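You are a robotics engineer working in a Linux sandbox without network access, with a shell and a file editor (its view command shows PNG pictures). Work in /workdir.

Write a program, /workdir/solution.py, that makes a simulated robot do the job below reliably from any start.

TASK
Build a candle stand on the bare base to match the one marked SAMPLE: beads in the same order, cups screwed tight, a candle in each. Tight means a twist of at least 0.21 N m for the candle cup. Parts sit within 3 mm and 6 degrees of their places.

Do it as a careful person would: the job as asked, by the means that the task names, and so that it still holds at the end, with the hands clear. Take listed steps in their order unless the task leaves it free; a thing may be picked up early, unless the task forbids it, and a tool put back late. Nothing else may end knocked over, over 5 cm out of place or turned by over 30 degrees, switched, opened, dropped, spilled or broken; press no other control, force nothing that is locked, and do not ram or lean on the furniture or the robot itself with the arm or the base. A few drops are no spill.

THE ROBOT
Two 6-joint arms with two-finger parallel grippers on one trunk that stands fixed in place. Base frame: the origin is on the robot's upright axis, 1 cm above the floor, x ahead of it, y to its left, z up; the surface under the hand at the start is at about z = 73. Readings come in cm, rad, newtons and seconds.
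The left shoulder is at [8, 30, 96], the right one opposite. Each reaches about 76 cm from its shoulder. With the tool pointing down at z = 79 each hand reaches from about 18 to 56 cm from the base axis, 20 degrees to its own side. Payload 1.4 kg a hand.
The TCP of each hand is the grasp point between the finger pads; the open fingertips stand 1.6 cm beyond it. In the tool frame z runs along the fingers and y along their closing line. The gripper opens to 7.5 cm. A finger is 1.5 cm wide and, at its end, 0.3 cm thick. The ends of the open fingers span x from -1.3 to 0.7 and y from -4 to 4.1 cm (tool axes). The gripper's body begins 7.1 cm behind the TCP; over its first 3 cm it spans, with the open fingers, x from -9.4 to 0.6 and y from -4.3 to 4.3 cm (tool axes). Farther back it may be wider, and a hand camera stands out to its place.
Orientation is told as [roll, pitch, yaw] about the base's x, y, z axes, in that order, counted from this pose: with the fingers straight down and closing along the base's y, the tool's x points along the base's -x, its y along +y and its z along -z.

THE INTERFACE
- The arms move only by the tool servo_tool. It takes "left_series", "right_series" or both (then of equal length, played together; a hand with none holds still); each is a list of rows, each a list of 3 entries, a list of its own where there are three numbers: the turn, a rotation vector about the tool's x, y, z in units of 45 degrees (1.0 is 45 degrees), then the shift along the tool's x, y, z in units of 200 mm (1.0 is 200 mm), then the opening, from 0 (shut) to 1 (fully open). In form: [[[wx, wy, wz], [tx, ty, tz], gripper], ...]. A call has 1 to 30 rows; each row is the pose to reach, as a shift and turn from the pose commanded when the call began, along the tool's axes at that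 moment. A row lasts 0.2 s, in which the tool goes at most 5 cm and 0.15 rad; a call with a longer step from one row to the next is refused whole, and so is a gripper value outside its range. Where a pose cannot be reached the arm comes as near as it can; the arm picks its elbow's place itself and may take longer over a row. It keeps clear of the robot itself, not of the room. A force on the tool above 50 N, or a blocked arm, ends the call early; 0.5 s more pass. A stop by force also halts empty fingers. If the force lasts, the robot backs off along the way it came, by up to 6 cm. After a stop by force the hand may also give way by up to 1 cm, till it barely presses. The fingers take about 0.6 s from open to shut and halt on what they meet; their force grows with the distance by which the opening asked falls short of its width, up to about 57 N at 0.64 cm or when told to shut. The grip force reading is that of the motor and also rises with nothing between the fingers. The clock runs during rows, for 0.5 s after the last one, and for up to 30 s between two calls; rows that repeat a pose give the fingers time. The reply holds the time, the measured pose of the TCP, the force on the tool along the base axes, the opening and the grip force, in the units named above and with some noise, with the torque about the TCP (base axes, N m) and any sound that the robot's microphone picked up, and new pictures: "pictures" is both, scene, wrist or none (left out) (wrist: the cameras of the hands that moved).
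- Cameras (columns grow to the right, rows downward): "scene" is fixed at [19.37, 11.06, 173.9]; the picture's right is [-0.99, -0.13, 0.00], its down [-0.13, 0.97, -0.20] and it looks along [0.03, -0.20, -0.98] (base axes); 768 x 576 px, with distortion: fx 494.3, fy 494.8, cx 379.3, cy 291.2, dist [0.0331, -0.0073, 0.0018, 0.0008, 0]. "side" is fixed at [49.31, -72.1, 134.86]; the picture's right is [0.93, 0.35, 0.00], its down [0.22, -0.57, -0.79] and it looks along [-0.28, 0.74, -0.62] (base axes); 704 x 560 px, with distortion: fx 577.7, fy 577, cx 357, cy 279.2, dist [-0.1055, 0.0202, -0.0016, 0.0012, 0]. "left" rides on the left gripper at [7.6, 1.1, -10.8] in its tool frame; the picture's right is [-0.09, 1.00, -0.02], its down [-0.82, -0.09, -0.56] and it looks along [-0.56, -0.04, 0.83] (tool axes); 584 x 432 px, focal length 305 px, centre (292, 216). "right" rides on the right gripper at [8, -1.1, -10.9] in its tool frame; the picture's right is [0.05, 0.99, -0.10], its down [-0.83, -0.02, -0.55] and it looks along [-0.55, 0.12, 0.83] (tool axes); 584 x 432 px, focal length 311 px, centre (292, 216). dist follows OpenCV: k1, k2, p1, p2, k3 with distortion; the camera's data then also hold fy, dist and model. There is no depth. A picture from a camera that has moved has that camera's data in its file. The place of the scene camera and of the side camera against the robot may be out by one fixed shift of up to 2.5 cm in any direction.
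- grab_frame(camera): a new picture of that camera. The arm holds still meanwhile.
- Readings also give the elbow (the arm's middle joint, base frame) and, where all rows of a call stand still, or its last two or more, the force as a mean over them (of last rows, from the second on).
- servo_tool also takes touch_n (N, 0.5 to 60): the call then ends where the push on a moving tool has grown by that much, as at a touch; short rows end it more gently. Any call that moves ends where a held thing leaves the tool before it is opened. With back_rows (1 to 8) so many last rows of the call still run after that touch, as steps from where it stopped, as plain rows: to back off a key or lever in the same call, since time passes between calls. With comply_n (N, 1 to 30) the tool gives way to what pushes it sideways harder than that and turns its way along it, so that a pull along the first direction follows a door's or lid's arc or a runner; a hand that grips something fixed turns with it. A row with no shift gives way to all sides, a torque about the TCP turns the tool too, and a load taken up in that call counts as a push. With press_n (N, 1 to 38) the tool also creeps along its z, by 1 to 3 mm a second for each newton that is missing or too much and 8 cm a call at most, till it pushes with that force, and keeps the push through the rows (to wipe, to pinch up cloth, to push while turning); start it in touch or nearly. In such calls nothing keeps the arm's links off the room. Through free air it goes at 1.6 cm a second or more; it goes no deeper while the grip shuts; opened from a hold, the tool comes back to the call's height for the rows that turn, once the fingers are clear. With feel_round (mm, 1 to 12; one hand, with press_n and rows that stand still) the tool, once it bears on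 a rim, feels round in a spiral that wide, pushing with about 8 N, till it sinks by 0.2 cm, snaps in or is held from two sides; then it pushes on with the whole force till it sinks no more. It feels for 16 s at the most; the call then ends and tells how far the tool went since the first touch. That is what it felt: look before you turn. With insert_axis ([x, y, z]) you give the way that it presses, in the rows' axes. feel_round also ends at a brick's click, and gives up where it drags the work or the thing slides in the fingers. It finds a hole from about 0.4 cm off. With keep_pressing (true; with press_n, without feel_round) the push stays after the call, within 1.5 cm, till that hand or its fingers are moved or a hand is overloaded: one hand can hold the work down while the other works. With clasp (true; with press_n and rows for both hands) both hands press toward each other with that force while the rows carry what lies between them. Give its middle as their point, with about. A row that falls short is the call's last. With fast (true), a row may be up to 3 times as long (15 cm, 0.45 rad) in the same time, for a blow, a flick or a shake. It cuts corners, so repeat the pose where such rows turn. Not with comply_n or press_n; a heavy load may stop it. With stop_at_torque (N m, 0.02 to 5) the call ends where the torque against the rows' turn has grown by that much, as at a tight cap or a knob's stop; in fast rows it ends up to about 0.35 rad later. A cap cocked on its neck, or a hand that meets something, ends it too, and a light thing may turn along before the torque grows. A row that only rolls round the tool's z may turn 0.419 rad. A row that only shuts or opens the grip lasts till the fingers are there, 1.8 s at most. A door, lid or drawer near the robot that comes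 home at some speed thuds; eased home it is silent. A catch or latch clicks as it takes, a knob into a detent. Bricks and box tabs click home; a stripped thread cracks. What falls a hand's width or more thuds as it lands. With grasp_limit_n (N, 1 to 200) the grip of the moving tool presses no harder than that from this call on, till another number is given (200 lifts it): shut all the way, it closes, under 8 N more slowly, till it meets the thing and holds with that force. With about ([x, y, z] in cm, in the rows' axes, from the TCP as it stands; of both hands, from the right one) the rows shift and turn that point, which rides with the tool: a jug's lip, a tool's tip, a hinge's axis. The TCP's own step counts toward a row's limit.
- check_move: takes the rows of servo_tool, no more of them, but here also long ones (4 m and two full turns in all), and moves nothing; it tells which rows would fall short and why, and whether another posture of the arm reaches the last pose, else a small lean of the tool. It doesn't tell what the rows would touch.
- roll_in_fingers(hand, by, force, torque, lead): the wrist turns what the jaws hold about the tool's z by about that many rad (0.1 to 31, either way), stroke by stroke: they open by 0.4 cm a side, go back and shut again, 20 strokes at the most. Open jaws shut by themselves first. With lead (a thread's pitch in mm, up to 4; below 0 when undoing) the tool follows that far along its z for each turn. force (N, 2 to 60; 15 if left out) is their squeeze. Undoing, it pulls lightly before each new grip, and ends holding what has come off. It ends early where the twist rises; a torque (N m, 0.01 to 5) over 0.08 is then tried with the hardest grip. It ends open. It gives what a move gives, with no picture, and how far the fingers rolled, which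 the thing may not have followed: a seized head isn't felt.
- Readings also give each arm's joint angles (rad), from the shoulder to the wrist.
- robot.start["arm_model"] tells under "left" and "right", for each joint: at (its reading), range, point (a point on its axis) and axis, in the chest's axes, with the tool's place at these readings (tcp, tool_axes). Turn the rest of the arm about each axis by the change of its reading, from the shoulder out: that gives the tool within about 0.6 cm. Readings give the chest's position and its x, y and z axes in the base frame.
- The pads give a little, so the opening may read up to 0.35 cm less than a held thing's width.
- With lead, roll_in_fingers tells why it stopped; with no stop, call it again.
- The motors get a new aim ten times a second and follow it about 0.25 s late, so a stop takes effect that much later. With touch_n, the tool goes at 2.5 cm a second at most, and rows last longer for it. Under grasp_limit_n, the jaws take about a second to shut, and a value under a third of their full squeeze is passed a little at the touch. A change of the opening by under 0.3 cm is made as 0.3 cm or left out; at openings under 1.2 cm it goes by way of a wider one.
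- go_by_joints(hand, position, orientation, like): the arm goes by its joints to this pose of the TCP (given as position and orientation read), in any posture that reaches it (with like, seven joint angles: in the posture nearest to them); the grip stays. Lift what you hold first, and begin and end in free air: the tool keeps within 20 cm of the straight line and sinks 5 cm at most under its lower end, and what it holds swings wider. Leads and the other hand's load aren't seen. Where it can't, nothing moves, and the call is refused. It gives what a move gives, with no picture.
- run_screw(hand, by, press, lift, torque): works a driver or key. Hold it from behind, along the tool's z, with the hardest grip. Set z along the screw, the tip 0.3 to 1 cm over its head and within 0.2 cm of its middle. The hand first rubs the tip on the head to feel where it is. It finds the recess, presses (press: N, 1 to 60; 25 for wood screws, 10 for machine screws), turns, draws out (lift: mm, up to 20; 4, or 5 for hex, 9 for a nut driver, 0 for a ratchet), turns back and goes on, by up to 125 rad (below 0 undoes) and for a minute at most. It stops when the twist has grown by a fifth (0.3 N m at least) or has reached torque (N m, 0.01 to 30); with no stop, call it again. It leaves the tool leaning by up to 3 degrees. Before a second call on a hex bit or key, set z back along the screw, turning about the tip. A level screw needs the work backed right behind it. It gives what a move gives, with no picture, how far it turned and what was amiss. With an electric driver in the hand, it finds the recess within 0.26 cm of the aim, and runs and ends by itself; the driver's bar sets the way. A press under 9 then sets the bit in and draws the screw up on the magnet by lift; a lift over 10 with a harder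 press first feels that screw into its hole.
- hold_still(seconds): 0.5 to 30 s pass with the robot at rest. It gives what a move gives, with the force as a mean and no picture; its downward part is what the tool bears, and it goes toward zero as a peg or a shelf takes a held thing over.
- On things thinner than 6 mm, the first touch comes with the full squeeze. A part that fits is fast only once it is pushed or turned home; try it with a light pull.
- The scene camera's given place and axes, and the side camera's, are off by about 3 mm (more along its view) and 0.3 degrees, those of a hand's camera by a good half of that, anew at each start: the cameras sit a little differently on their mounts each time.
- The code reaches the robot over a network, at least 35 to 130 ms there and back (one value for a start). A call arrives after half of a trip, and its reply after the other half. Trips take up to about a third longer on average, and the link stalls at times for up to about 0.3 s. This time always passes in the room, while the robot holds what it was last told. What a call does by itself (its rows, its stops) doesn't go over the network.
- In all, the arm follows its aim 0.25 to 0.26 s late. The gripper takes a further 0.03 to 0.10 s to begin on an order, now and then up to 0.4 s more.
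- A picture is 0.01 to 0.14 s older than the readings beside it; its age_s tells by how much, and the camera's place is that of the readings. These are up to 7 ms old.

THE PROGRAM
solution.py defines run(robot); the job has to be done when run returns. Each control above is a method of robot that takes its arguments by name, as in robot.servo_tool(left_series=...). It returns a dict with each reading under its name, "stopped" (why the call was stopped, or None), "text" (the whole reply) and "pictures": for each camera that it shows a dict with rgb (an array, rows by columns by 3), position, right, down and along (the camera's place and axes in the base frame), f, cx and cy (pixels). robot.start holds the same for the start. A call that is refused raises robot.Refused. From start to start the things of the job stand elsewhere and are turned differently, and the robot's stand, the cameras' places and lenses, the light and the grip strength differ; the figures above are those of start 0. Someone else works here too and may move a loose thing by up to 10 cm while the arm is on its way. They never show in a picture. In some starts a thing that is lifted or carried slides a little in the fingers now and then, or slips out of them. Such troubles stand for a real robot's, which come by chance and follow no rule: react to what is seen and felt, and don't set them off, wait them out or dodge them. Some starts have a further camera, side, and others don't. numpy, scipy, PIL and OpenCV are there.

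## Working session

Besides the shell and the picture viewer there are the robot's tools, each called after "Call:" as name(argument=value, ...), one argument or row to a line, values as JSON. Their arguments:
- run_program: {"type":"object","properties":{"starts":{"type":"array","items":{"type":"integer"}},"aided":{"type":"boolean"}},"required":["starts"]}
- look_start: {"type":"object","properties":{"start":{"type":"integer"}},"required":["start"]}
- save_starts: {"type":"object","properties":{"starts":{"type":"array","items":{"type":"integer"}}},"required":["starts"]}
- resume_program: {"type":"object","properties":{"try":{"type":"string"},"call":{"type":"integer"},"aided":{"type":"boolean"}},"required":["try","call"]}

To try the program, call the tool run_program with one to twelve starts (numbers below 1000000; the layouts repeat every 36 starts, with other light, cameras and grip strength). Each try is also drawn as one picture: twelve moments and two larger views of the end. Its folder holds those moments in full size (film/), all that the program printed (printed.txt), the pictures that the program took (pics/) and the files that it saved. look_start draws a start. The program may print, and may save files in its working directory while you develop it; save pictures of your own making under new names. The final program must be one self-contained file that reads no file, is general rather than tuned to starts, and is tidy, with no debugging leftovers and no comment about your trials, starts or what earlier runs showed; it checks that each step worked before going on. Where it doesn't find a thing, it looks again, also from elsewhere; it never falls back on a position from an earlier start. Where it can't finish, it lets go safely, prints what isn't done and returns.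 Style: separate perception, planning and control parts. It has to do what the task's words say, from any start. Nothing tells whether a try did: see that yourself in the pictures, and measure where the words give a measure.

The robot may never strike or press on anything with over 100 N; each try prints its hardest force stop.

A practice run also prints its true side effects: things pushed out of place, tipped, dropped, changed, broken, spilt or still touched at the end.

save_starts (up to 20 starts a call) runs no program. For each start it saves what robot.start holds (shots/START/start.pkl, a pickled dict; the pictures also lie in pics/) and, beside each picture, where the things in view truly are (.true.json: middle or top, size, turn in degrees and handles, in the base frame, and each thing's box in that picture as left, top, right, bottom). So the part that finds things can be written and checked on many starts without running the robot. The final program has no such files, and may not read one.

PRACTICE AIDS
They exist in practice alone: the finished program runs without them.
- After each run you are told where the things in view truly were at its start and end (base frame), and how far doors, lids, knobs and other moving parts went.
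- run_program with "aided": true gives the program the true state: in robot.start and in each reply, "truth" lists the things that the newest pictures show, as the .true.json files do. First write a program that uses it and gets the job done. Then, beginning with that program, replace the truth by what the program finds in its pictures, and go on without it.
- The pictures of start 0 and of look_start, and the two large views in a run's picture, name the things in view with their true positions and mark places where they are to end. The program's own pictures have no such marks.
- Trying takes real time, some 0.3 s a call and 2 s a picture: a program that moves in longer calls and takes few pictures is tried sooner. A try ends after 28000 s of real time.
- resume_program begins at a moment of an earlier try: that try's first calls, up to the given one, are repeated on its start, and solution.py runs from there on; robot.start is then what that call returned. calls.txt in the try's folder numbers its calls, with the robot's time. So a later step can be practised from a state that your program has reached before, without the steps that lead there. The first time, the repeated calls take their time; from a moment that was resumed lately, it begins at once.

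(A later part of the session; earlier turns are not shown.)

```bash
cd /workdir && ls -la . src dev && wc -l src/* && cat src/a_geometry.py src/b_shapes.py
```

```text
.:
total 40
drwxr-xr-x  9 agent agent 4096 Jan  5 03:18 .
drwxr-xr-x 22 root  root  4096 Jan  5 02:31 ..
drwxr-xr-x  3 agent agent 4096 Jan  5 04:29 dev
drwxr-xr-x  2 agent agent 4096 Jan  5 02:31 pics
drwxr-xr-x 33 agent agent 4096 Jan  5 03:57 runs
drwxr-xr-x 38 agent agent 4096 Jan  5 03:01 shots
-rw-r--r--  1 agent agent 1471 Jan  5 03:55 solution.py
drwxr-xr-x  2 agent agent 4096 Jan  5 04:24 src
drwxr-xr-x  3 agent agent 4096 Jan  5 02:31 start0
drwxr-xr-x  2 agent agent 4096 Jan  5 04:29 view

dev:
total 112
drwxr-xr-x 3 agent agent 4096 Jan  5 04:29 .
drwxr-xr-x 9 agent agent 4096 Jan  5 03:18 ..
drwxr-xr-x 2 agent agent 4096 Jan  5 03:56 __pycache__
-rw-r--r-- 1 agent agent 2583 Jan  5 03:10 cal0.py
-rw-r--r-- 1 agent agent  751 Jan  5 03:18 fr0.py
-rw-r--r-- 1 agent agent 2575 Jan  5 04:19 harness.py
-rw-r--r-- 1 agent agent 1782 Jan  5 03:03 lib0.py
-rw-r--r-- 1 agent agent 2871 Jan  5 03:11 lib1.py
-rw-r--r-- 1 agent agent  830 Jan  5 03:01 mont.py
-rw-r--r-- 1 agent agent 1180 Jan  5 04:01 off.py
-rw-r--r-- 1 agent agent 1224 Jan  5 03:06 ov0.py
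-rw-r--r-- 1 agent agent 1059 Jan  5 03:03 plan_view.py
-rw-r--r-- 1 agent agent 3056 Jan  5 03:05 pnp0.py
-rw-r--r-- 1 agent agent 1145 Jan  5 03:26 prof.py
-rw-r--r-- 1 agent agent  905 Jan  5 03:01 summ.py
-rw-r--r-- 1 agent agent 1393 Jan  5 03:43 t1.py
-rw-r--r-- 1 agent agent  948 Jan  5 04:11 t10.py
-rw-r--r-- 1 agent agent 1798 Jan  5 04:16 t11.py
-rw-r--r-- 1 agent agent 1225 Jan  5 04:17 t12.py
-rw-r--r-- 1 agent agent 1591 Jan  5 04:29 t13.py
-rw-r--r-- 1 agent agent  573 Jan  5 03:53 t2.py
-rw-r--r-- 1 agent agent  820 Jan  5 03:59 t3.py
-rw-r--r-- 1 agent agent  707 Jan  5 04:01 t4.py
-rw-r--r-- 1 agent agent 1068 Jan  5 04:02 t5.py
-rw-r--r-- 1 agent agent 1639 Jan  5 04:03 t6.py
-rw-r--r-- 1 agent agent 1034 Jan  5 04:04 t7.py
-rw-r--r-- 1 agent agent 2217 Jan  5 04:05 t8.py
-rw-r--r-- 1 agent agent 1433 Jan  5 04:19 t9.py

src:
total 80
drwxr-xr-x 2 agent agent  4096 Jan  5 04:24 .
drwxr-xr-x 9 agent agent  4096 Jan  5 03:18 ..
-rw-r--r-- 1 agent agent  6527 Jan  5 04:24 a_geometry.py
-rw-r--r-- 1 agent agent  5803 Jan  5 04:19 b_shapes.py
-rw-r--r-- 1 agent agent 10004 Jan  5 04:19 c_pictures.py
-rw-r--r-- 1 agent agent  6270 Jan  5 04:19 d1_calibration.py
-rw-r--r-- 1 agent agent 16191 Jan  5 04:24 d2_scene.py
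-rw-r--r-- 1 agent agent 12940 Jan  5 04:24 e_planning.py
-rw-r--r-- 1 agent agent  2410 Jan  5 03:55 f_motion.py
  163 src/a_geometry.py
  125 src/b_shapes.py
  185 src/c_pictures.py
  117 src/d1_calibration.py
  304 src/d2_scene.py
  247 src/e_planning.py
   56 src/f_motion.py
 1197 total
"""Builds a candle stand like the sample: threads the beads, screws on the cups, sets the candles.

The file has four parts: geometry, perception, planning and control. Lengths are in cm and
angles in radians, in the robot's base frame unless a name says otherwise.
"""
import functools
import itertools
from dataclasses import dataclass, field

import cv2
import numpy as np
from scipy import ndimage
from scipy.cluster.hierarchy import fclusterdata
from scipy.spatial.distance import cdist
from scipy.spatial.transform import Rotation

# ======================================================================================
# Geometry
# ======================================================================================

HANDS = ("left", "right")
UP = np.array([0.0, 0.0, 1.0])
TOOL_DOWN = np.diag([-1.0, 1.0, -1.0])
JOINTS = [0, 1, 3, 4, 5, 6]  # the readings hold an unused third joint
FULL_OPENING = 7.5
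DEG = np.pi / 180


def norm(v):
    return np.linalg.norm(v, axis=-1)


def unit(v):
    v = np.asarray(v, float)
    return v / np.maximum(norm(v), 1e-12)[..., None]


def turn(vector):
    """Rotation matrix of a rotation vector."""
    return cv2.Rodrigues(np.asarray(vector, float))[0]


def turn_vector(matrix):
    return Rotation.from_matrix(matrix).as_rotvec()


def wrap(angle, period=2 * np.pi):
    return (angle + period / 2) % period - period / 2


def heading(angle):
    """Level unit vector(s) at that angle from the base's x."""
    return np.stack([np.cos(angle), np.sin(angle), np.zeros_like(angle)], axis=-1)


def bearing(v):
    return np.arctan2(v[..., 1], v[..., 0])


def angle_about(axis, a, b):
    """Angle that turns a to b about the axis."""
    return np.arctan2(axis @ np.cross(a, b), a @ b - (a @ axis) * (b @ axis))


def attitude(yaw, lean=0.0, toward=None):
    """Tool axes with the fingers down at that yaw, then leant to point toward a bearing."""
    toward = yaw if toward is None else toward
    return turn(lean * heading(toward - np.pi / 2)) @ turn(yaw * UP) @ TOOL_DOWN


@dataclass
class Pose:
    """A frame: its axes are the columns of R, its origin is p."""
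    R: np.ndarray
    p: np.ndarray

    def __matmul__(self, other):
        return Pose(self.R @ other.R, self.R @ other.p + self.p)

    def inverse(self):
        return Pose(self.R.T, -self.R.T @ self.p)

    def to_world(self, points):
        return np.asarray(points) @ self.R.T + self.p

    def to_local(self, points):
        return (np.asarray(points) - self.p) @ self.R

    def shifted(self, shift):
        return Pose(self.R, self.p + shift)

    def toward(self, other, share):
        step = turn(share * turn_vector(other.R @ self.R.T))
        return Pose(step @ self.R, self.p + share * (other.p - self.p))

    def gap(self, other):
        """Distance and angle to another pose."""
        return norm(other.p - self.p), norm(turn_vector(other.R @ self.R.T))


class Chain:
    """Kinematics of one arm: a swivel, three pitch joints, a side joint and a roll."""

    LINK_MASSES = (1.4, 1.0, 0.45, 0.4, 0.6)  # kg, rough: only used to shape the sag

    def __init__(self, model, chest):
        self.at = np.array(model["at"])[JOINTS]
        self.limits = np.array(model["range"])[JOINTS]
        self.axes = unit(np.array(model["axis"])[JOINTS]) @ chest.R.T
        self.points = chest.to_world(np.array(model["point"])[JOINTS])
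        axes = Rotation.from_matrix(np.array(model["tool_axes"]).T).as_matrix()
        self.tool = chest @ Pose(axes, np.array(model["tcp"]))
        self.shoulder = self.points[0]
        self.outward = np.cross(self.axes[1], UP)
        wrist = self.points[5] + self.axes[5] * (self.axes[5] @ (self.points[4] - self.points[5]))
        self.wrist_in_tool = self.tool.to_local(wrist)
        corners = np.array([*self.points[1:4], wrist]) - self.shoulder
        flat = corners @ UP + 1j * (corners @ self.outward)  # the arm's plane as complex numbers
        self.root, self.links = flat[0], np.diff(flat)

    def forward(self, q):
        """The tool's pose, and each joint's axis and a point on it."""
        moved = Pose(np.eye(3), np.zeros(3))
        axes, points = np.empty((6, 3)), np.empty((6, 3))
        for k in range(6):
            axes[k], points[k] = moved.R @ self.axes[k], moved.to_world(self.points[k])
            step = turn(self.axes[k] * (q[k] - self.at[k]))
            moved = moved @ Pose(step, self.points[k] - step @ self.points[k])
        return moved @ self.tool, axes, points

    def gravity_torques(self, q):
        tool, axes, points = self.forward(q)
        centres = np.array([(points[1] + points[2]) / 2, (points[2] + points[3]) / 2,
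                            points[4], points[5], points[5] + 5 * tool.R[:, 2]])
        weights = -0.0981 * np.outer(self.LINK_MASSES, UP)
        moments = np.cross(centres[None] - points[:, None], weights[None])
        return np.triu(np.einsum("jlk,jk->jl", moments, axes), -1).sum(axis=1)

    def inverse(self, pose):
        """Joint angles for a pose with the elbow up, and the reach that is left over."""
        wrist = pose.to_world(self.wrist_in_tool) - self.shoulder
        outward = unit(wrist * [1, 1, 0])
        last = pose.R[:, 2] @ UP + 1j * (pose.R[:, 2] @ outward)
        last *= abs(self.links[2]) / max(abs(last), 1e-9)
        span = wrist @ UP + 1j * (wrist @ outward) - last - self.root
        upper, fore = abs(self.links[0]), abs(self.links[1])
        cosine = (upper ** 2 + abs(span) ** 2 - fore ** 2) / (2 * upper * abs(span))
        first = upper * span / abs(span) * np.exp(-1j * np.arccos(np.clip(cosine, -1, 1)))
        pitches = np.angle(np.array([first, span - first, last]) / self.links)
        swivel = angle_about(self.axes[0], self.outward, outward)
        carried = turn(swivel * self.axes[0]) @ turn(pitches[2] * self.axes[1])
        rest = carried.T @ pose.R @ self.tool.R.T
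        side = angle_about(self.axes[4], self.axes[5], rest @ self.axes[5])
        rest = turn(-side * self.axes[4]) @ rest
        roll = angle_about(self.axes[5], self.axes[4], rest @ self.axes[4])
        change = np.r_[swivel, np.diff(pitches, prepend=0.0), side, roll]
        middle = self.limits.mean(axis=1)
        return middle + wrap(self.at + change - middle), upper + fore - abs(span)

    def reaches(self, pose, slack=0.5, margin=0.04):
        q, left_over = self.inverse(pose)
        inside = np.all(q > self.limits[:, 0] + margin) and np.all(q < self.limits[:, 1] - margin)
        return bool(inside and left_over > slack)
@dataclass
class Outline:
    """Points on the edges that a thing shows, the edges' directions, and their weights."""
    points: np.ndarray
    tangents: np.ndarray
    weights: np.ndarray

    @staticmethod
    def join(outlines):
        return Outline(np.concatenate([o.points for o in outlines], axis=-2),
                       np.concatenate([o.tangents for o in outlines], axis=-2),
                       np.concatenate([o.weights for o in outlines], axis=-1))

    def placed(self, pose, scale=1.0):
        return Outline(pose.to_world(scale * self.points), self.tangents @ pose.R.T, self.weights)


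@dataclass(frozen=True)
class Turned:
    """A round shape, standing on the origin, at its nominal size.

    A ring is (radius, height, weight, slopes of the two faces that meet in it); a slope is the
    elevation of the face's normal in degrees. A wall is (radius, bottom, top, weight) and a
    ball is (radius, weight).
    """
    radius: float
    height: float
    rings: tuple
    wall: tuple = None
    ball: tuple = None

    def outline(self, eye, count=24):
        """The edges seen from an eye point (or an array of them) in the shape's own frame."""
        eye = np.asarray(eye)[..., None, :]
        angles = np.arange(count) * 2 * np.pi / count
        pieces = [self._ring(eye, angles, *ring) for ring in self.rings]
        if self.wall:
            pieces += [self._wall(eye, count // 4, side) for side in (-1, 1)]
        if self.ball:
            pieces.append(self._horizon(eye, angles))
        return Outline.join(pieces)

    @staticmethod
    def _ring(eye, angles, radius, height, weight, slopes):
        outward = heading(angles)
        points = radius * outward + height * UP + 0 * eye
        sight = unit(eye - points)
        facing = np.max([np.sum(sight * (np.cos(s * DEG) * outward + np.sin(s * DEG) * UP), -1)
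                         for s in slopes], axis=0)
        return Outline(points, np.cross(UP, outward) + 0 * eye, weight * (facing > 0) / len(angles))

    def _wall(self, eye, count, side):
        radius, bottom, top, weight = self.wall
        away = np.maximum(norm(eye[..., :2]), radius)
        outward = heading(bearing(eye) + side * np.arccos(radius / away))
        points = radius * outward + np.outer(np.linspace(bottom, top, 2 * count + 1)[1::2], UP)
        seen = np.minimum(2 * (away - radius) / norm(eye - points), 1)
        return Outline(points, UP + 0 * points, weight * seen / (2 * count))

    def _horizon(self, eye, angles):
        radius, weight = self.ball
        sight = eye - self.height / 2 * UP
        sine = radius / norm(sight)[..., None]
        first = unit(np.cross(sight, [0.6, 0.8, 0.0]))
        outward = np.cos(angles)[:, None] * first + np.sin(angles)[:, None] * np.cross(unit(sight), first)
        points = radius * (sine * unit(sight) + np.sqrt(1 - sine ** 2) * outward)
        seen = np.abs(points[..., 2]) < self.height / 2
        return Outline(points + self.height / 2 * UP, np.cross(unit(sight), outward),
                       weight * seen / len(angles))


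ROUND_BEAD = Turned(1.395, 2.12, ball=(1.395, 1.3),
                    rings=((0.33, 2.1, 1.0, (90,)), (0.91, 2.12, 0.7, (90, 50))))
CUT_BEAD = Turned(1.395, 2.12, wall=(1.37, 0.6, 1.52, 0.2),
                  rings=((0.33, 2.1, 1.0, (90,)), (0.86, 2.12, 0.5, (90, 40)),
                         (1.37, 1.52, 1.0, (40, 0)), (1.37, 0.6, 0.7, (0, -40))))
CUP = Turned(1.875, 2.6, wall=(1.83, 0.9, 2.6, 0.2),
             rings=((1.55, 2.55, 1.0, (90,)), (1.8, 2.6, 1.0, (90, 0)), (1.78, 0.9, 0.6, (0,))))
CANDLE = Turned(1.445, 6.0, wall=(1.445, 0.0, 6.0, 0.8),
                rings=((1.445, 6.0, 1.2, (90, 0)), (1.445, 0.0, 0.6, (0, -90))))
SHAPES = {"crystal": CUT_BEAD, "pearl": ROUND_BEAD, "metal": ROUND_BEAD, "cup": CUP, "candle": CANDLE}
BEAD_TINTS = {"crystal": (0.54, 0.0), "pearl": (0.13, 0.15), "metal": (0.31, 0.56)}  # log r/g, log g/b

PLATE = np.array([11.54, 3.84, 1.6])  # half the length, half the width, the thickness
ROD_FEET = np.array([[-8.46, 0.0, 0.0], [0.0, 0.0, 0.0], [8.46, 0.0, 0.0]])
ROD_BEADS = (2, 4, 2)
ROD_RADIUS = 0.25
ROD_TIPS = PLATE[2] + ROUND_BEAD.height * np.array(ROD_BEADS) + 0.79
CUP_FLOOR = 1.43


def seat_of(rod, level):
    """Where the foot of a rod's part number `level` belongs, in the stand's frame."""
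    beads = min(level, ROD_BEADS[rod])
    return ROD_FEET[rod] + (PLATE[2] + ROUND_BEAD.height * beads + CUP_FLOOR * (level > beads)) * UP


def plate_outline():
    corners = PLATE * [[1, 1, 1], [-1, 1, 1], [-1, -1, 1], [1, -1, 1]]
    sides = []
    for start, end in zip(corners, np.roll(corners, -1, axis=0)):
        points = np.linspace(start, end, int(norm(end - start) / 0.6))[1:-1]
        sides.append(Outline(points, unit(end - start) + 0 * points, np.full(len(points), 0.03)))
    return Outline.join(sides)


def rod_outline(rod, eye, beads=0):
    """The edges of what stands out of a rod above that many beads."""
    bottom, tip = seat_of(rod, beads)[2], ROD_TIPS[rod]
    shape = Turned(ROD_RADIUS, tip, rings=((ROD_RADIUS, tip, 0.3, (90, 0)),),
                   wall=(ROD_RADIUS, bottom, tip, 0.15 * (tip - bottom)))
    return shape.outline(eye - ROD_FEET[rod], 40).placed(Pose(np.eye(3), ROD_FEET[rod]))


def stand_outline(stacks, eye):
    """The clearest edges of a stand that has these kinds of parts on its rods."""
    pieces = [plate_outline()]
    for rod, stack in enumerate(stacks):
        if "cup" not in stack:
            pieces.append(rod_outline(rod, eye, len(stack)))
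        if stack:
            seat = seat_of(rod, len(stack) - 1)
            top = SHAPES[stack[-1]].outline(eye - seat).placed(Pose(np.eye(3), seat))
            pieces.append(Outline(top.points, top.tangents, 0.4 * top.weights))
    return Outline.join(pieces)
```

```bash
cd /workdir && cat src/c_pictures.py src/d1_calibration.py
```

```text
# ======================================================================================
# Perception
# ======================================================================================


def finger_hulls(opening):
    """Corners, in the tool frame, of convex pieces that cover the fingers and their rail."""
    finger = [(0.7, 0.4, 1.75), (-0.8, 0.4, 1.75), (0.1, 3.4, -5.4), (-7.0, 3.4, -4.6), (0.7, 2.4, -8.0)]
    hulls = [np.array([(x, side * (opening / 2 + y), z) for x, thick, z in finger for y in (-0.12, thick)])
             for side in (-1, 1)]
    return hulls + [np.array(list(itertools.product((0.0, -10.0), (-6.0, 6.0), (-5.7, -9.5))))]


class View:
    """A hand camera's picture. Its pose starts as the told one and is then calibrated."""

    CHANNELS = np.array([[0.35, 0.45, 0.2], [0.9, -0.9, 0.0], [0.4, 0.4, -0.8]], np.float32)

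    def __init__(self, picture, hand, tool, joints, opening):
        self.rgb, self.hand, self.tool, self.joints = picture["rgb"], hand, tool, joints
        self.focal, self.middle = picture["f"], np.array([picture["cx"], picture["cy"]]) - 0.5
        axes = np.array([picture["right"], picture["down"], picture["along"]]).T
        self.told = Pose(Rotation.from_matrix(axes).as_matrix(), np.array(picture["position"], float))
        self.mount = tool.inverse() @ self.told
        self.pose, self.true_tool = self.told, tool
        self.clear = np.zeros(self.rgb.shape[:2], np.uint8)
        self.clear[3:-3, 3:-3] = 1
        for hull in finger_hulls(opening):
            self.cover(tool.to_world(hull))

    def cover(self, points):
        """Marks what lies behind the hull of these points as hidden."""
        cv2.fillConvexPoly(self.clear, cv2.convexHull(np.round(self.project(points)).astype(np.int32)), 0)

    def project(self, points):
        local = self.pose.to_local(points)
        return local[..., :2] / np.maximum(local[..., 2:], 1e-3) * self.focal + self.middle

    def on_level(self, pixels, height):
        """Where the rays of these pixels meet a level plane."""
        flat = (np.asarray(pixels) - self.middle) / self.focal
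        rays = np.concatenate([flat, np.ones_like(flat[..., :1])], axis=-1) @ self.pose.R.T
        return self.pose.p + rays * (height - self.pose.p[2]) / np.minimum(rays[..., 2:], -0.05)

    @staticmethod
    def sample(image, pixels):
        flat = np.clip(np.reshape(pixels, (-1, 2)), -9, 9999).astype(np.float32)
        rows = np.resize(flat, (len(flat) // 512 + 1, 512, 2))
        values = cv2.remap(image, rows, None, cv2.INTER_LINEAR).reshape(-1, *image.shape[2:])
        return values[:len(flat)].reshape(np.shape(pixels)[:-1] + image.shape[2:])

    def sees(self, points):
        return self.sample(self.clear, self.project(points)) > 0

    def colours(self, points):
        return self.sample(self.rgb, self.project(points)).astype(float)

    @functools.lru_cache(maxsize=1)
    def gradients(self):
        """Colour gradients (rows, columns, channel) along x and y, in units of a faint edge."""
        image = cv2.GaussianBlur(self.rgb.astype(np.float32) @ self.CHANNELS.T, (0, 0), 0.6)
        light = np.sqrt(cv2.GaussianBlur(image[..., 0], (0, 0), 12) + 15)[..., None]
        gx, gy = (cv2.Scharr(image, -1, *order) / light for order in ((1, 0), (0, 1)))
        faint = 2.2 * np.median(np.hypot(norm(gx), norm(gy))[self.clear > 0])
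        return gx / faint, gy / faint

    def edge_field(self):
        """Each pixel's edge direction as a doubled angle, of length 0 (flat) to 1 (clear)."""
        gx, gy = self.gradients()
        xx, yy, xy = (gx * gx).sum(2), (gy * gy).sum(2), (gx * gy).sum(2)
        return np.dstack([xx - yy, 2 * xy]) * (self.clear / (xx + yy + 1))[..., None]

    def trace(self, outline):
        """An outline's pixels, their normals in the picture and the weights of those in view."""
        pixels = self.project(outline.points)
        along = unit(self.project(outline.points + 0.01 * outline.tangents) - pixels)
        return pixels, along[..., ::-1] * [1, -1], outline.weights * self.sample(self.clear, pixels)

    def edge_quality(self, pixels, normals):
        """Strength of the edges across these normals, and how clear they are (-1 to 1)."""
        gx, gy = (self.sample(g, pixels) for g in self.gradients())
        across = np.sum((gx * normals[..., :1] + gy * normals[..., 1:]) ** 2, axis=-1)
        total = np.sum(gx ** 2 + gy ** 2, axis=-1)
        return np.sqrt(across), (2 * across - total) / (total + 1)

    def best_shift(self, outline, reach):
        """The shift in pixels, within reach, at which the outline lies best on edges."""
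        pixels, normals, weights = self.trace(outline)
        steps = np.linspace(-reach, reach, 2 * int(reach / 1.2) + 3)
        shifts = np.stack(np.meshgrid(steps, steps), axis=-1).reshape(-1, 2)
        shifts = shifts[norm(shifts) <= reach]
        used = weights > 0
        quality = self.edge_quality(pixels[used] + shifts[:, None], normals[used])[1]
        return shifts[np.argmax(quality @ weights[used] * (1 - 0.1 * (norm(shifts) / reach) ** 2))]

    def edges_near(self, pixels, normals):
        """Offsets along the normals of the edges close by, with weights (0 where there is none)."""
        offsets = np.arange(-5.0, 5.5)
        strength, quality = self.edge_quality(pixels[:, None] + offsets[:, None] * normals[:, None],
                                              normals[:, None])
        before, here, after = strength[:, :-2], strength[:, 1:-1], strength[:, 2:]
        peak = (here > before) & (here >= after)
        fine = 0.5 * (after - before) / np.maximum(2 * here - before - after, 1e-6)
        share = here / (strength.max(axis=1, keepdims=True) + 1e-6)
        return offsets[1:-1] + peak * fine, peak * np.maximum(quality[:, 1:-1], 0) * np.sqrt(share)


@dataclass
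class Match:
    """How an outline came to lie on a picture's edges."""
    change: np.ndarray  # the fitted parameters
    score: float  # 0 to 1, over what is in view
    seen: float  # share of the outline that is in view
    pixels: np.ndarray  # the edge found for each outline point
    normals: np.ndarray
    weights: np.ndarray


def match_outline(view, outline_at, spreads, reach=0.0):
    """Fits the parameters of outline_at, each expected within its spread, to the picture."""
    spreads = np.asarray(spreads, float)
    change = np.zeros(len(spreads))
    shift = view.best_shift(outline_at(change), reach) if reach else np.zeros(2)
    for width in (1.6, 1.1, 0.8):
        outline = outline_at(change)
        pixels, normals, weights = view.trace(outline)
        slopes = np.stack([np.sum((view.project(outline_at(change + nudge).points) - pixels) * normals, 1)
                           for nudge in np.diag(0.01 * spreads)], axis=1) / 0.01
        offsets, quality = view.edges_near(pixels + shift, normals)
        expected = normals @ shift
        offsets, shift = offsets + expected[:, None], np.zeros(2)
        for _ in range(4):
            votes = quality * np.exp(-0.5 * ((offsets - expected[:, None]) / width) ** 2)
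            support = votes.sum(axis=1)
            found = (votes * offsets).sum(axis=1) / (support + 1e-9)
            trust = 20 * weights * support / (support + 0.15) / width ** 2
            step = np.linalg.solve(slopes.T @ (trust[:, None] * slopes) + np.eye(len(spreads)),
                                   slopes.T @ (trust * found) - change / spreads)
            expected = slopes @ step
        change = change + step * spreads
    support = weights * np.minimum(support, 1)
    return Match(change, support.sum() / (weights.sum() + 1e-9), weights.sum() / (outline.weights.sum() + 1e-9),
                 pixels + found[:, None] * normals, normals, support)


def outline_of(shape, pose, scale, view, count=24):
    return shape.outline(pose.to_local(view.pose.p) / scale, count).placed(pose, scale)


def match_standing(view, shape, foot, scale, reach=0.3):
    """Fits an upright shape whose foot is within reach (cm) of that point. Returns foot and match."""
    def outline_at(change):
        return outline_of(shape, Pose(np.eye(3), foot + change), scale, view)

    match = match_outline(view, outline_at, [reach + 0.3, reach + 0.3, 0.01],
                          reach * view.focal / norm(foot - view.pose.p))
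    return foot + match.change, match


def spot_standing(view, shape, level, scale, least=0.33):
    """Feet of everything in the picture that looks like this shape standing on that level."""
    rows, columns = view.clear.shape
    coarse, fine = (columns // 24, rows // 24), (columns * 2 // 3, rows * 2 // 3)

    def grid(size):
        axes = [(np.arange(n) + 0.5) * full / n - 0.5 for n, full in zip(size, (columns, rows))]
        return np.stack(np.meshgrid(*axes), axis=-1).astype(np.float32)

    top = scale * shape.height
    feet = view.on_level(grid(coarse), level + top) - top * UP
    outline = shape.outline((view.pose.p - feet) / scale, 16)
    pixels, normals, _ = view.trace(Outline(feet[:, :, None] + scale * outline.points,
                                            outline.tangents, outline.weights))
    doubled = 2 * bearing(normals)
    share = outline.weights / outline.weights.sum(axis=-1, keepdims=True)
    template = np.concatenate([pixels - grid(coarse)[:, :, None],
                               heading(doubled)[..., :2] * share[..., None]], axis=-1).astype(np.float32)
    edges, anchors, score = cv2.GaussianBlur(view.edge_field(), (0, 0), 0.7), grid(fine), 0
    for k in range(template.shape[2]):
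        layer = cv2.resize(template[:, :, k], fine)
        met = cv2.remap(edges, anchors + layer[..., :2], None, cv2.INTER_LINEAR)
        score = score + met[..., 0] * layer[..., 2] + met[..., 1] * layer[..., 3]
    peaks = (score > least) & (score == ndimage.maximum_filter(score, 11))
    feet = view.on_level(anchors[peaks][np.argsort(-score[peaks])], level + top) - top * UP
    return feet[unit(view.pose.p - feet)[:, 2] > 0.45][:16]
@dataclass(eq=False)
class Spot:
    """Where a thing stands on the table for as long as it isn't moved."""
    xy: np.ndarray
    yaw: float = 0.0


@dataclass
class Sighting:
    """Points of a thing, and where one picture shows them along normals scaled by 1 / error."""
    spot: Spot
    points: np.ndarray
    pixels: np.ndarray
    normals: np.ndarray


class Calibration:
    """Adjusts the arms' errors, the table's height, the things' size and their spots together.

    An arm's errors are, six each: joint offsets, joint sag per N m, the camera's seat on its
    bracket and the shoulder's seat on the trunk. Each picture adds some play in the joints.
    """

    ERROR_SPREADS = np.r_[np.array([1, 1, 1, 2, 2, 2.5, 0.01, 0.2, 0.3, 2, 2, 2]) * DEG,
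                          [0.25 * DEG] * 3, 0.2, 0.2, 0.3, np.array([0.4, 1, 0.4]) * DEG, [0.15] * 3]
    PLAY = np.array([0.15, 0.08, 0.08, 0.1, 0.12, 0.12]) * DEG

    def __init__(self, chains, table):
        self.chains = chains
        self.errors = {hand: np.zeros(24) for hand in HANDS}
        self.table, self.scale = table, 1.0
        self.sightings, self.play = {}, {}

    def frame(self, spot):
        return Pose(turn(spot.yaw * UP), np.r_[spot.xy, self.table])

    def _arm(self, hand, told, q, play):
        chain, errors = self.chains[hand], self.errors[hand]
        torques = chain.gravity_torques(q)
        bent, axes, points = chain.forward(q + errors[:6] + errors[6:12] * torques + play)
        seat = turn(errors[18:21])
        seat = Pose(seat, errors[21:] + chain.shoulder - seat @ chain.shoulder)
        return seat @ bent @ chain.forward(q)[0].inverse() @ told, axes, points, torques

    def true_pose(self, hand, told):
        """Where the tool is when the motors tell this pose."""
        return self._arm(hand, told, self.chains[hand].inverse(told)[0], 0.0)[0]

    def told_pose(self, hand, true):
        """What the motors tell when the tool is at this pose."""
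        told = true
        for _ in range(3):
            told = told @ self.true_pose(hand, told).inverse() @ true
        return told

    def aim(self, view):
        """Corrects a view's pose. Returns how the camera turns and shifts with each error."""
        errors = self.errors[view.hand]
        tool, axes, points, torques = self._arm(view.hand, view.tool, view.joints, self.play.get(view, 0.0))
        view.true_tool, view.pose = tool, tool @ view.mount @ Pose(turn(errors[12:15]), errors[15:18])
        joints = np.hstack([axes, np.cross(axes, view.pose.p - points)]).T
        lever = np.cross(np.eye(3), view.pose.p - self.chains[view.hand].shoulder).T
        return np.hstack([joints, joints * torques, np.kron(np.eye(2), view.pose.R),
                          np.block([[np.eye(3), np.zeros((3, 3))], [lever, np.eye(3)]])])

    def note(self, view, sighting):
        others = [s for s in self.sightings.get(view, []) if s.spot is not sighting.spot]
        self.sightings[view] = others + [sighting]

    def note_point(self, view, spot, point, pixel, error=0.4):
        self.note(view, Sighting(spot, np.array([point] * 2), np.array([pixel] * 2), np.eye(2) / error))

    def _linearise(self, view, sighting):
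        """A sighting's misfits, and their slopes by the camera's pose and by the world's values."""
        frame = self.frame(sighting.spot)
        arms = self.scale * sighting.points @ frame.R.T
        local = view.pose.to_local(frame.p + arms)
        misfit = np.sum((view.project(frame.p + arms) - sighting.pixels) * sighting.normals, axis=1)
        depth = -np.sum(sighting.normals * local[:, :2], axis=1) / local[:, 2]
        slope = (np.c_[sighting.normals, depth] * view.focal / local[:, 2:]) @ view.pose.R.T
        weight = 1 / np.sqrt(1 + np.mean(misfit ** 2) / np.mean(norm(sighting.normals) ** 2))
        camera = np.c_[np.cross(slope, frame.p + arms - view.pose.p), -slope]
        world = np.c_[slope[:, 2], np.sum(slope * arms, 1) / self.scale, slope[:, :2], np.cross(arms, slope)[:, 2]]
        return weight * misfit, weight * camera, weight * world

    def adjust(self, rounds=2):
        """Gauss-Newton steps over all sightings, with each picture's play eliminated first."""
        spots = list(dict.fromkeys(s.spot for seen in self.sightings.values() for s in seen))
        column = {spot: 50 + 3 * k for k, spot in enumerate(spots)}
        spreads = np.r_[self.ERROR_SPREADS, self.ERROR_SPREADS, 3.0, 0.04, [10.0] * 3 * len(spots)]
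        for _ in range(rounds):
            values = np.r_[self.errors["left"], self.errors["right"], 0.0, self.scale - 1, [0.0] * 3 * len(spots)]
            normal, pull, eliminated = np.diag(spreads ** -2.0), values / spreads ** 2, []
            for view, seen in self.sightings.items():
                by_errors, blocks = self.aim(view), []
                for sighting in seen:
                    misfit, camera, world = self._linearise(view, sighting)
                    rows = np.zeros((len(misfit), len(spreads)))
                    rows[:, 24 * HANDS.index(view.hand) + np.arange(24)] = camera @ by_errors
                    rows[:, np.r_[48, 49, column[sighting.spot] + np.arange(3)]] = world
                    blocks.append((misfit, rows, camera @ by_errors[:, :6]))
                misfit, rows, by_play = (np.concatenate(block) for block in zip(*blocks))
                misfit = misfit - by_play @ self.play.get(view, np.zeros(6))
                absorb = np.linalg.solve(by_play.T @ by_play + np.diag(self.PLAY ** -2), by_play.T)
                kept = rows - by_play @ (absorb @ rows)
                normal, pull = normal + kept.T @ rows, pull + kept.T @ misfit
                eliminated.append((view, absorb @ misfit, absorb @ rows))
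            step = -np.linalg.solve(normal, pull)
            for k, hand in enumerate(HANDS):
                self.errors[hand] += step[24 * k:24 * k + 24]
            self.table, self.scale = self.table + step[48], self.scale + step[49]
            for spot, k in column.items():
                spot.xy, spot.yaw = spot.xy + step[k:k + 2], spot.yaw + step[k + 2]
            for view, offset, slopes in eliminated:
                self.play[view] = -offset - slopes @ step
        for view in self.sightings:
            self.aim(view)
```

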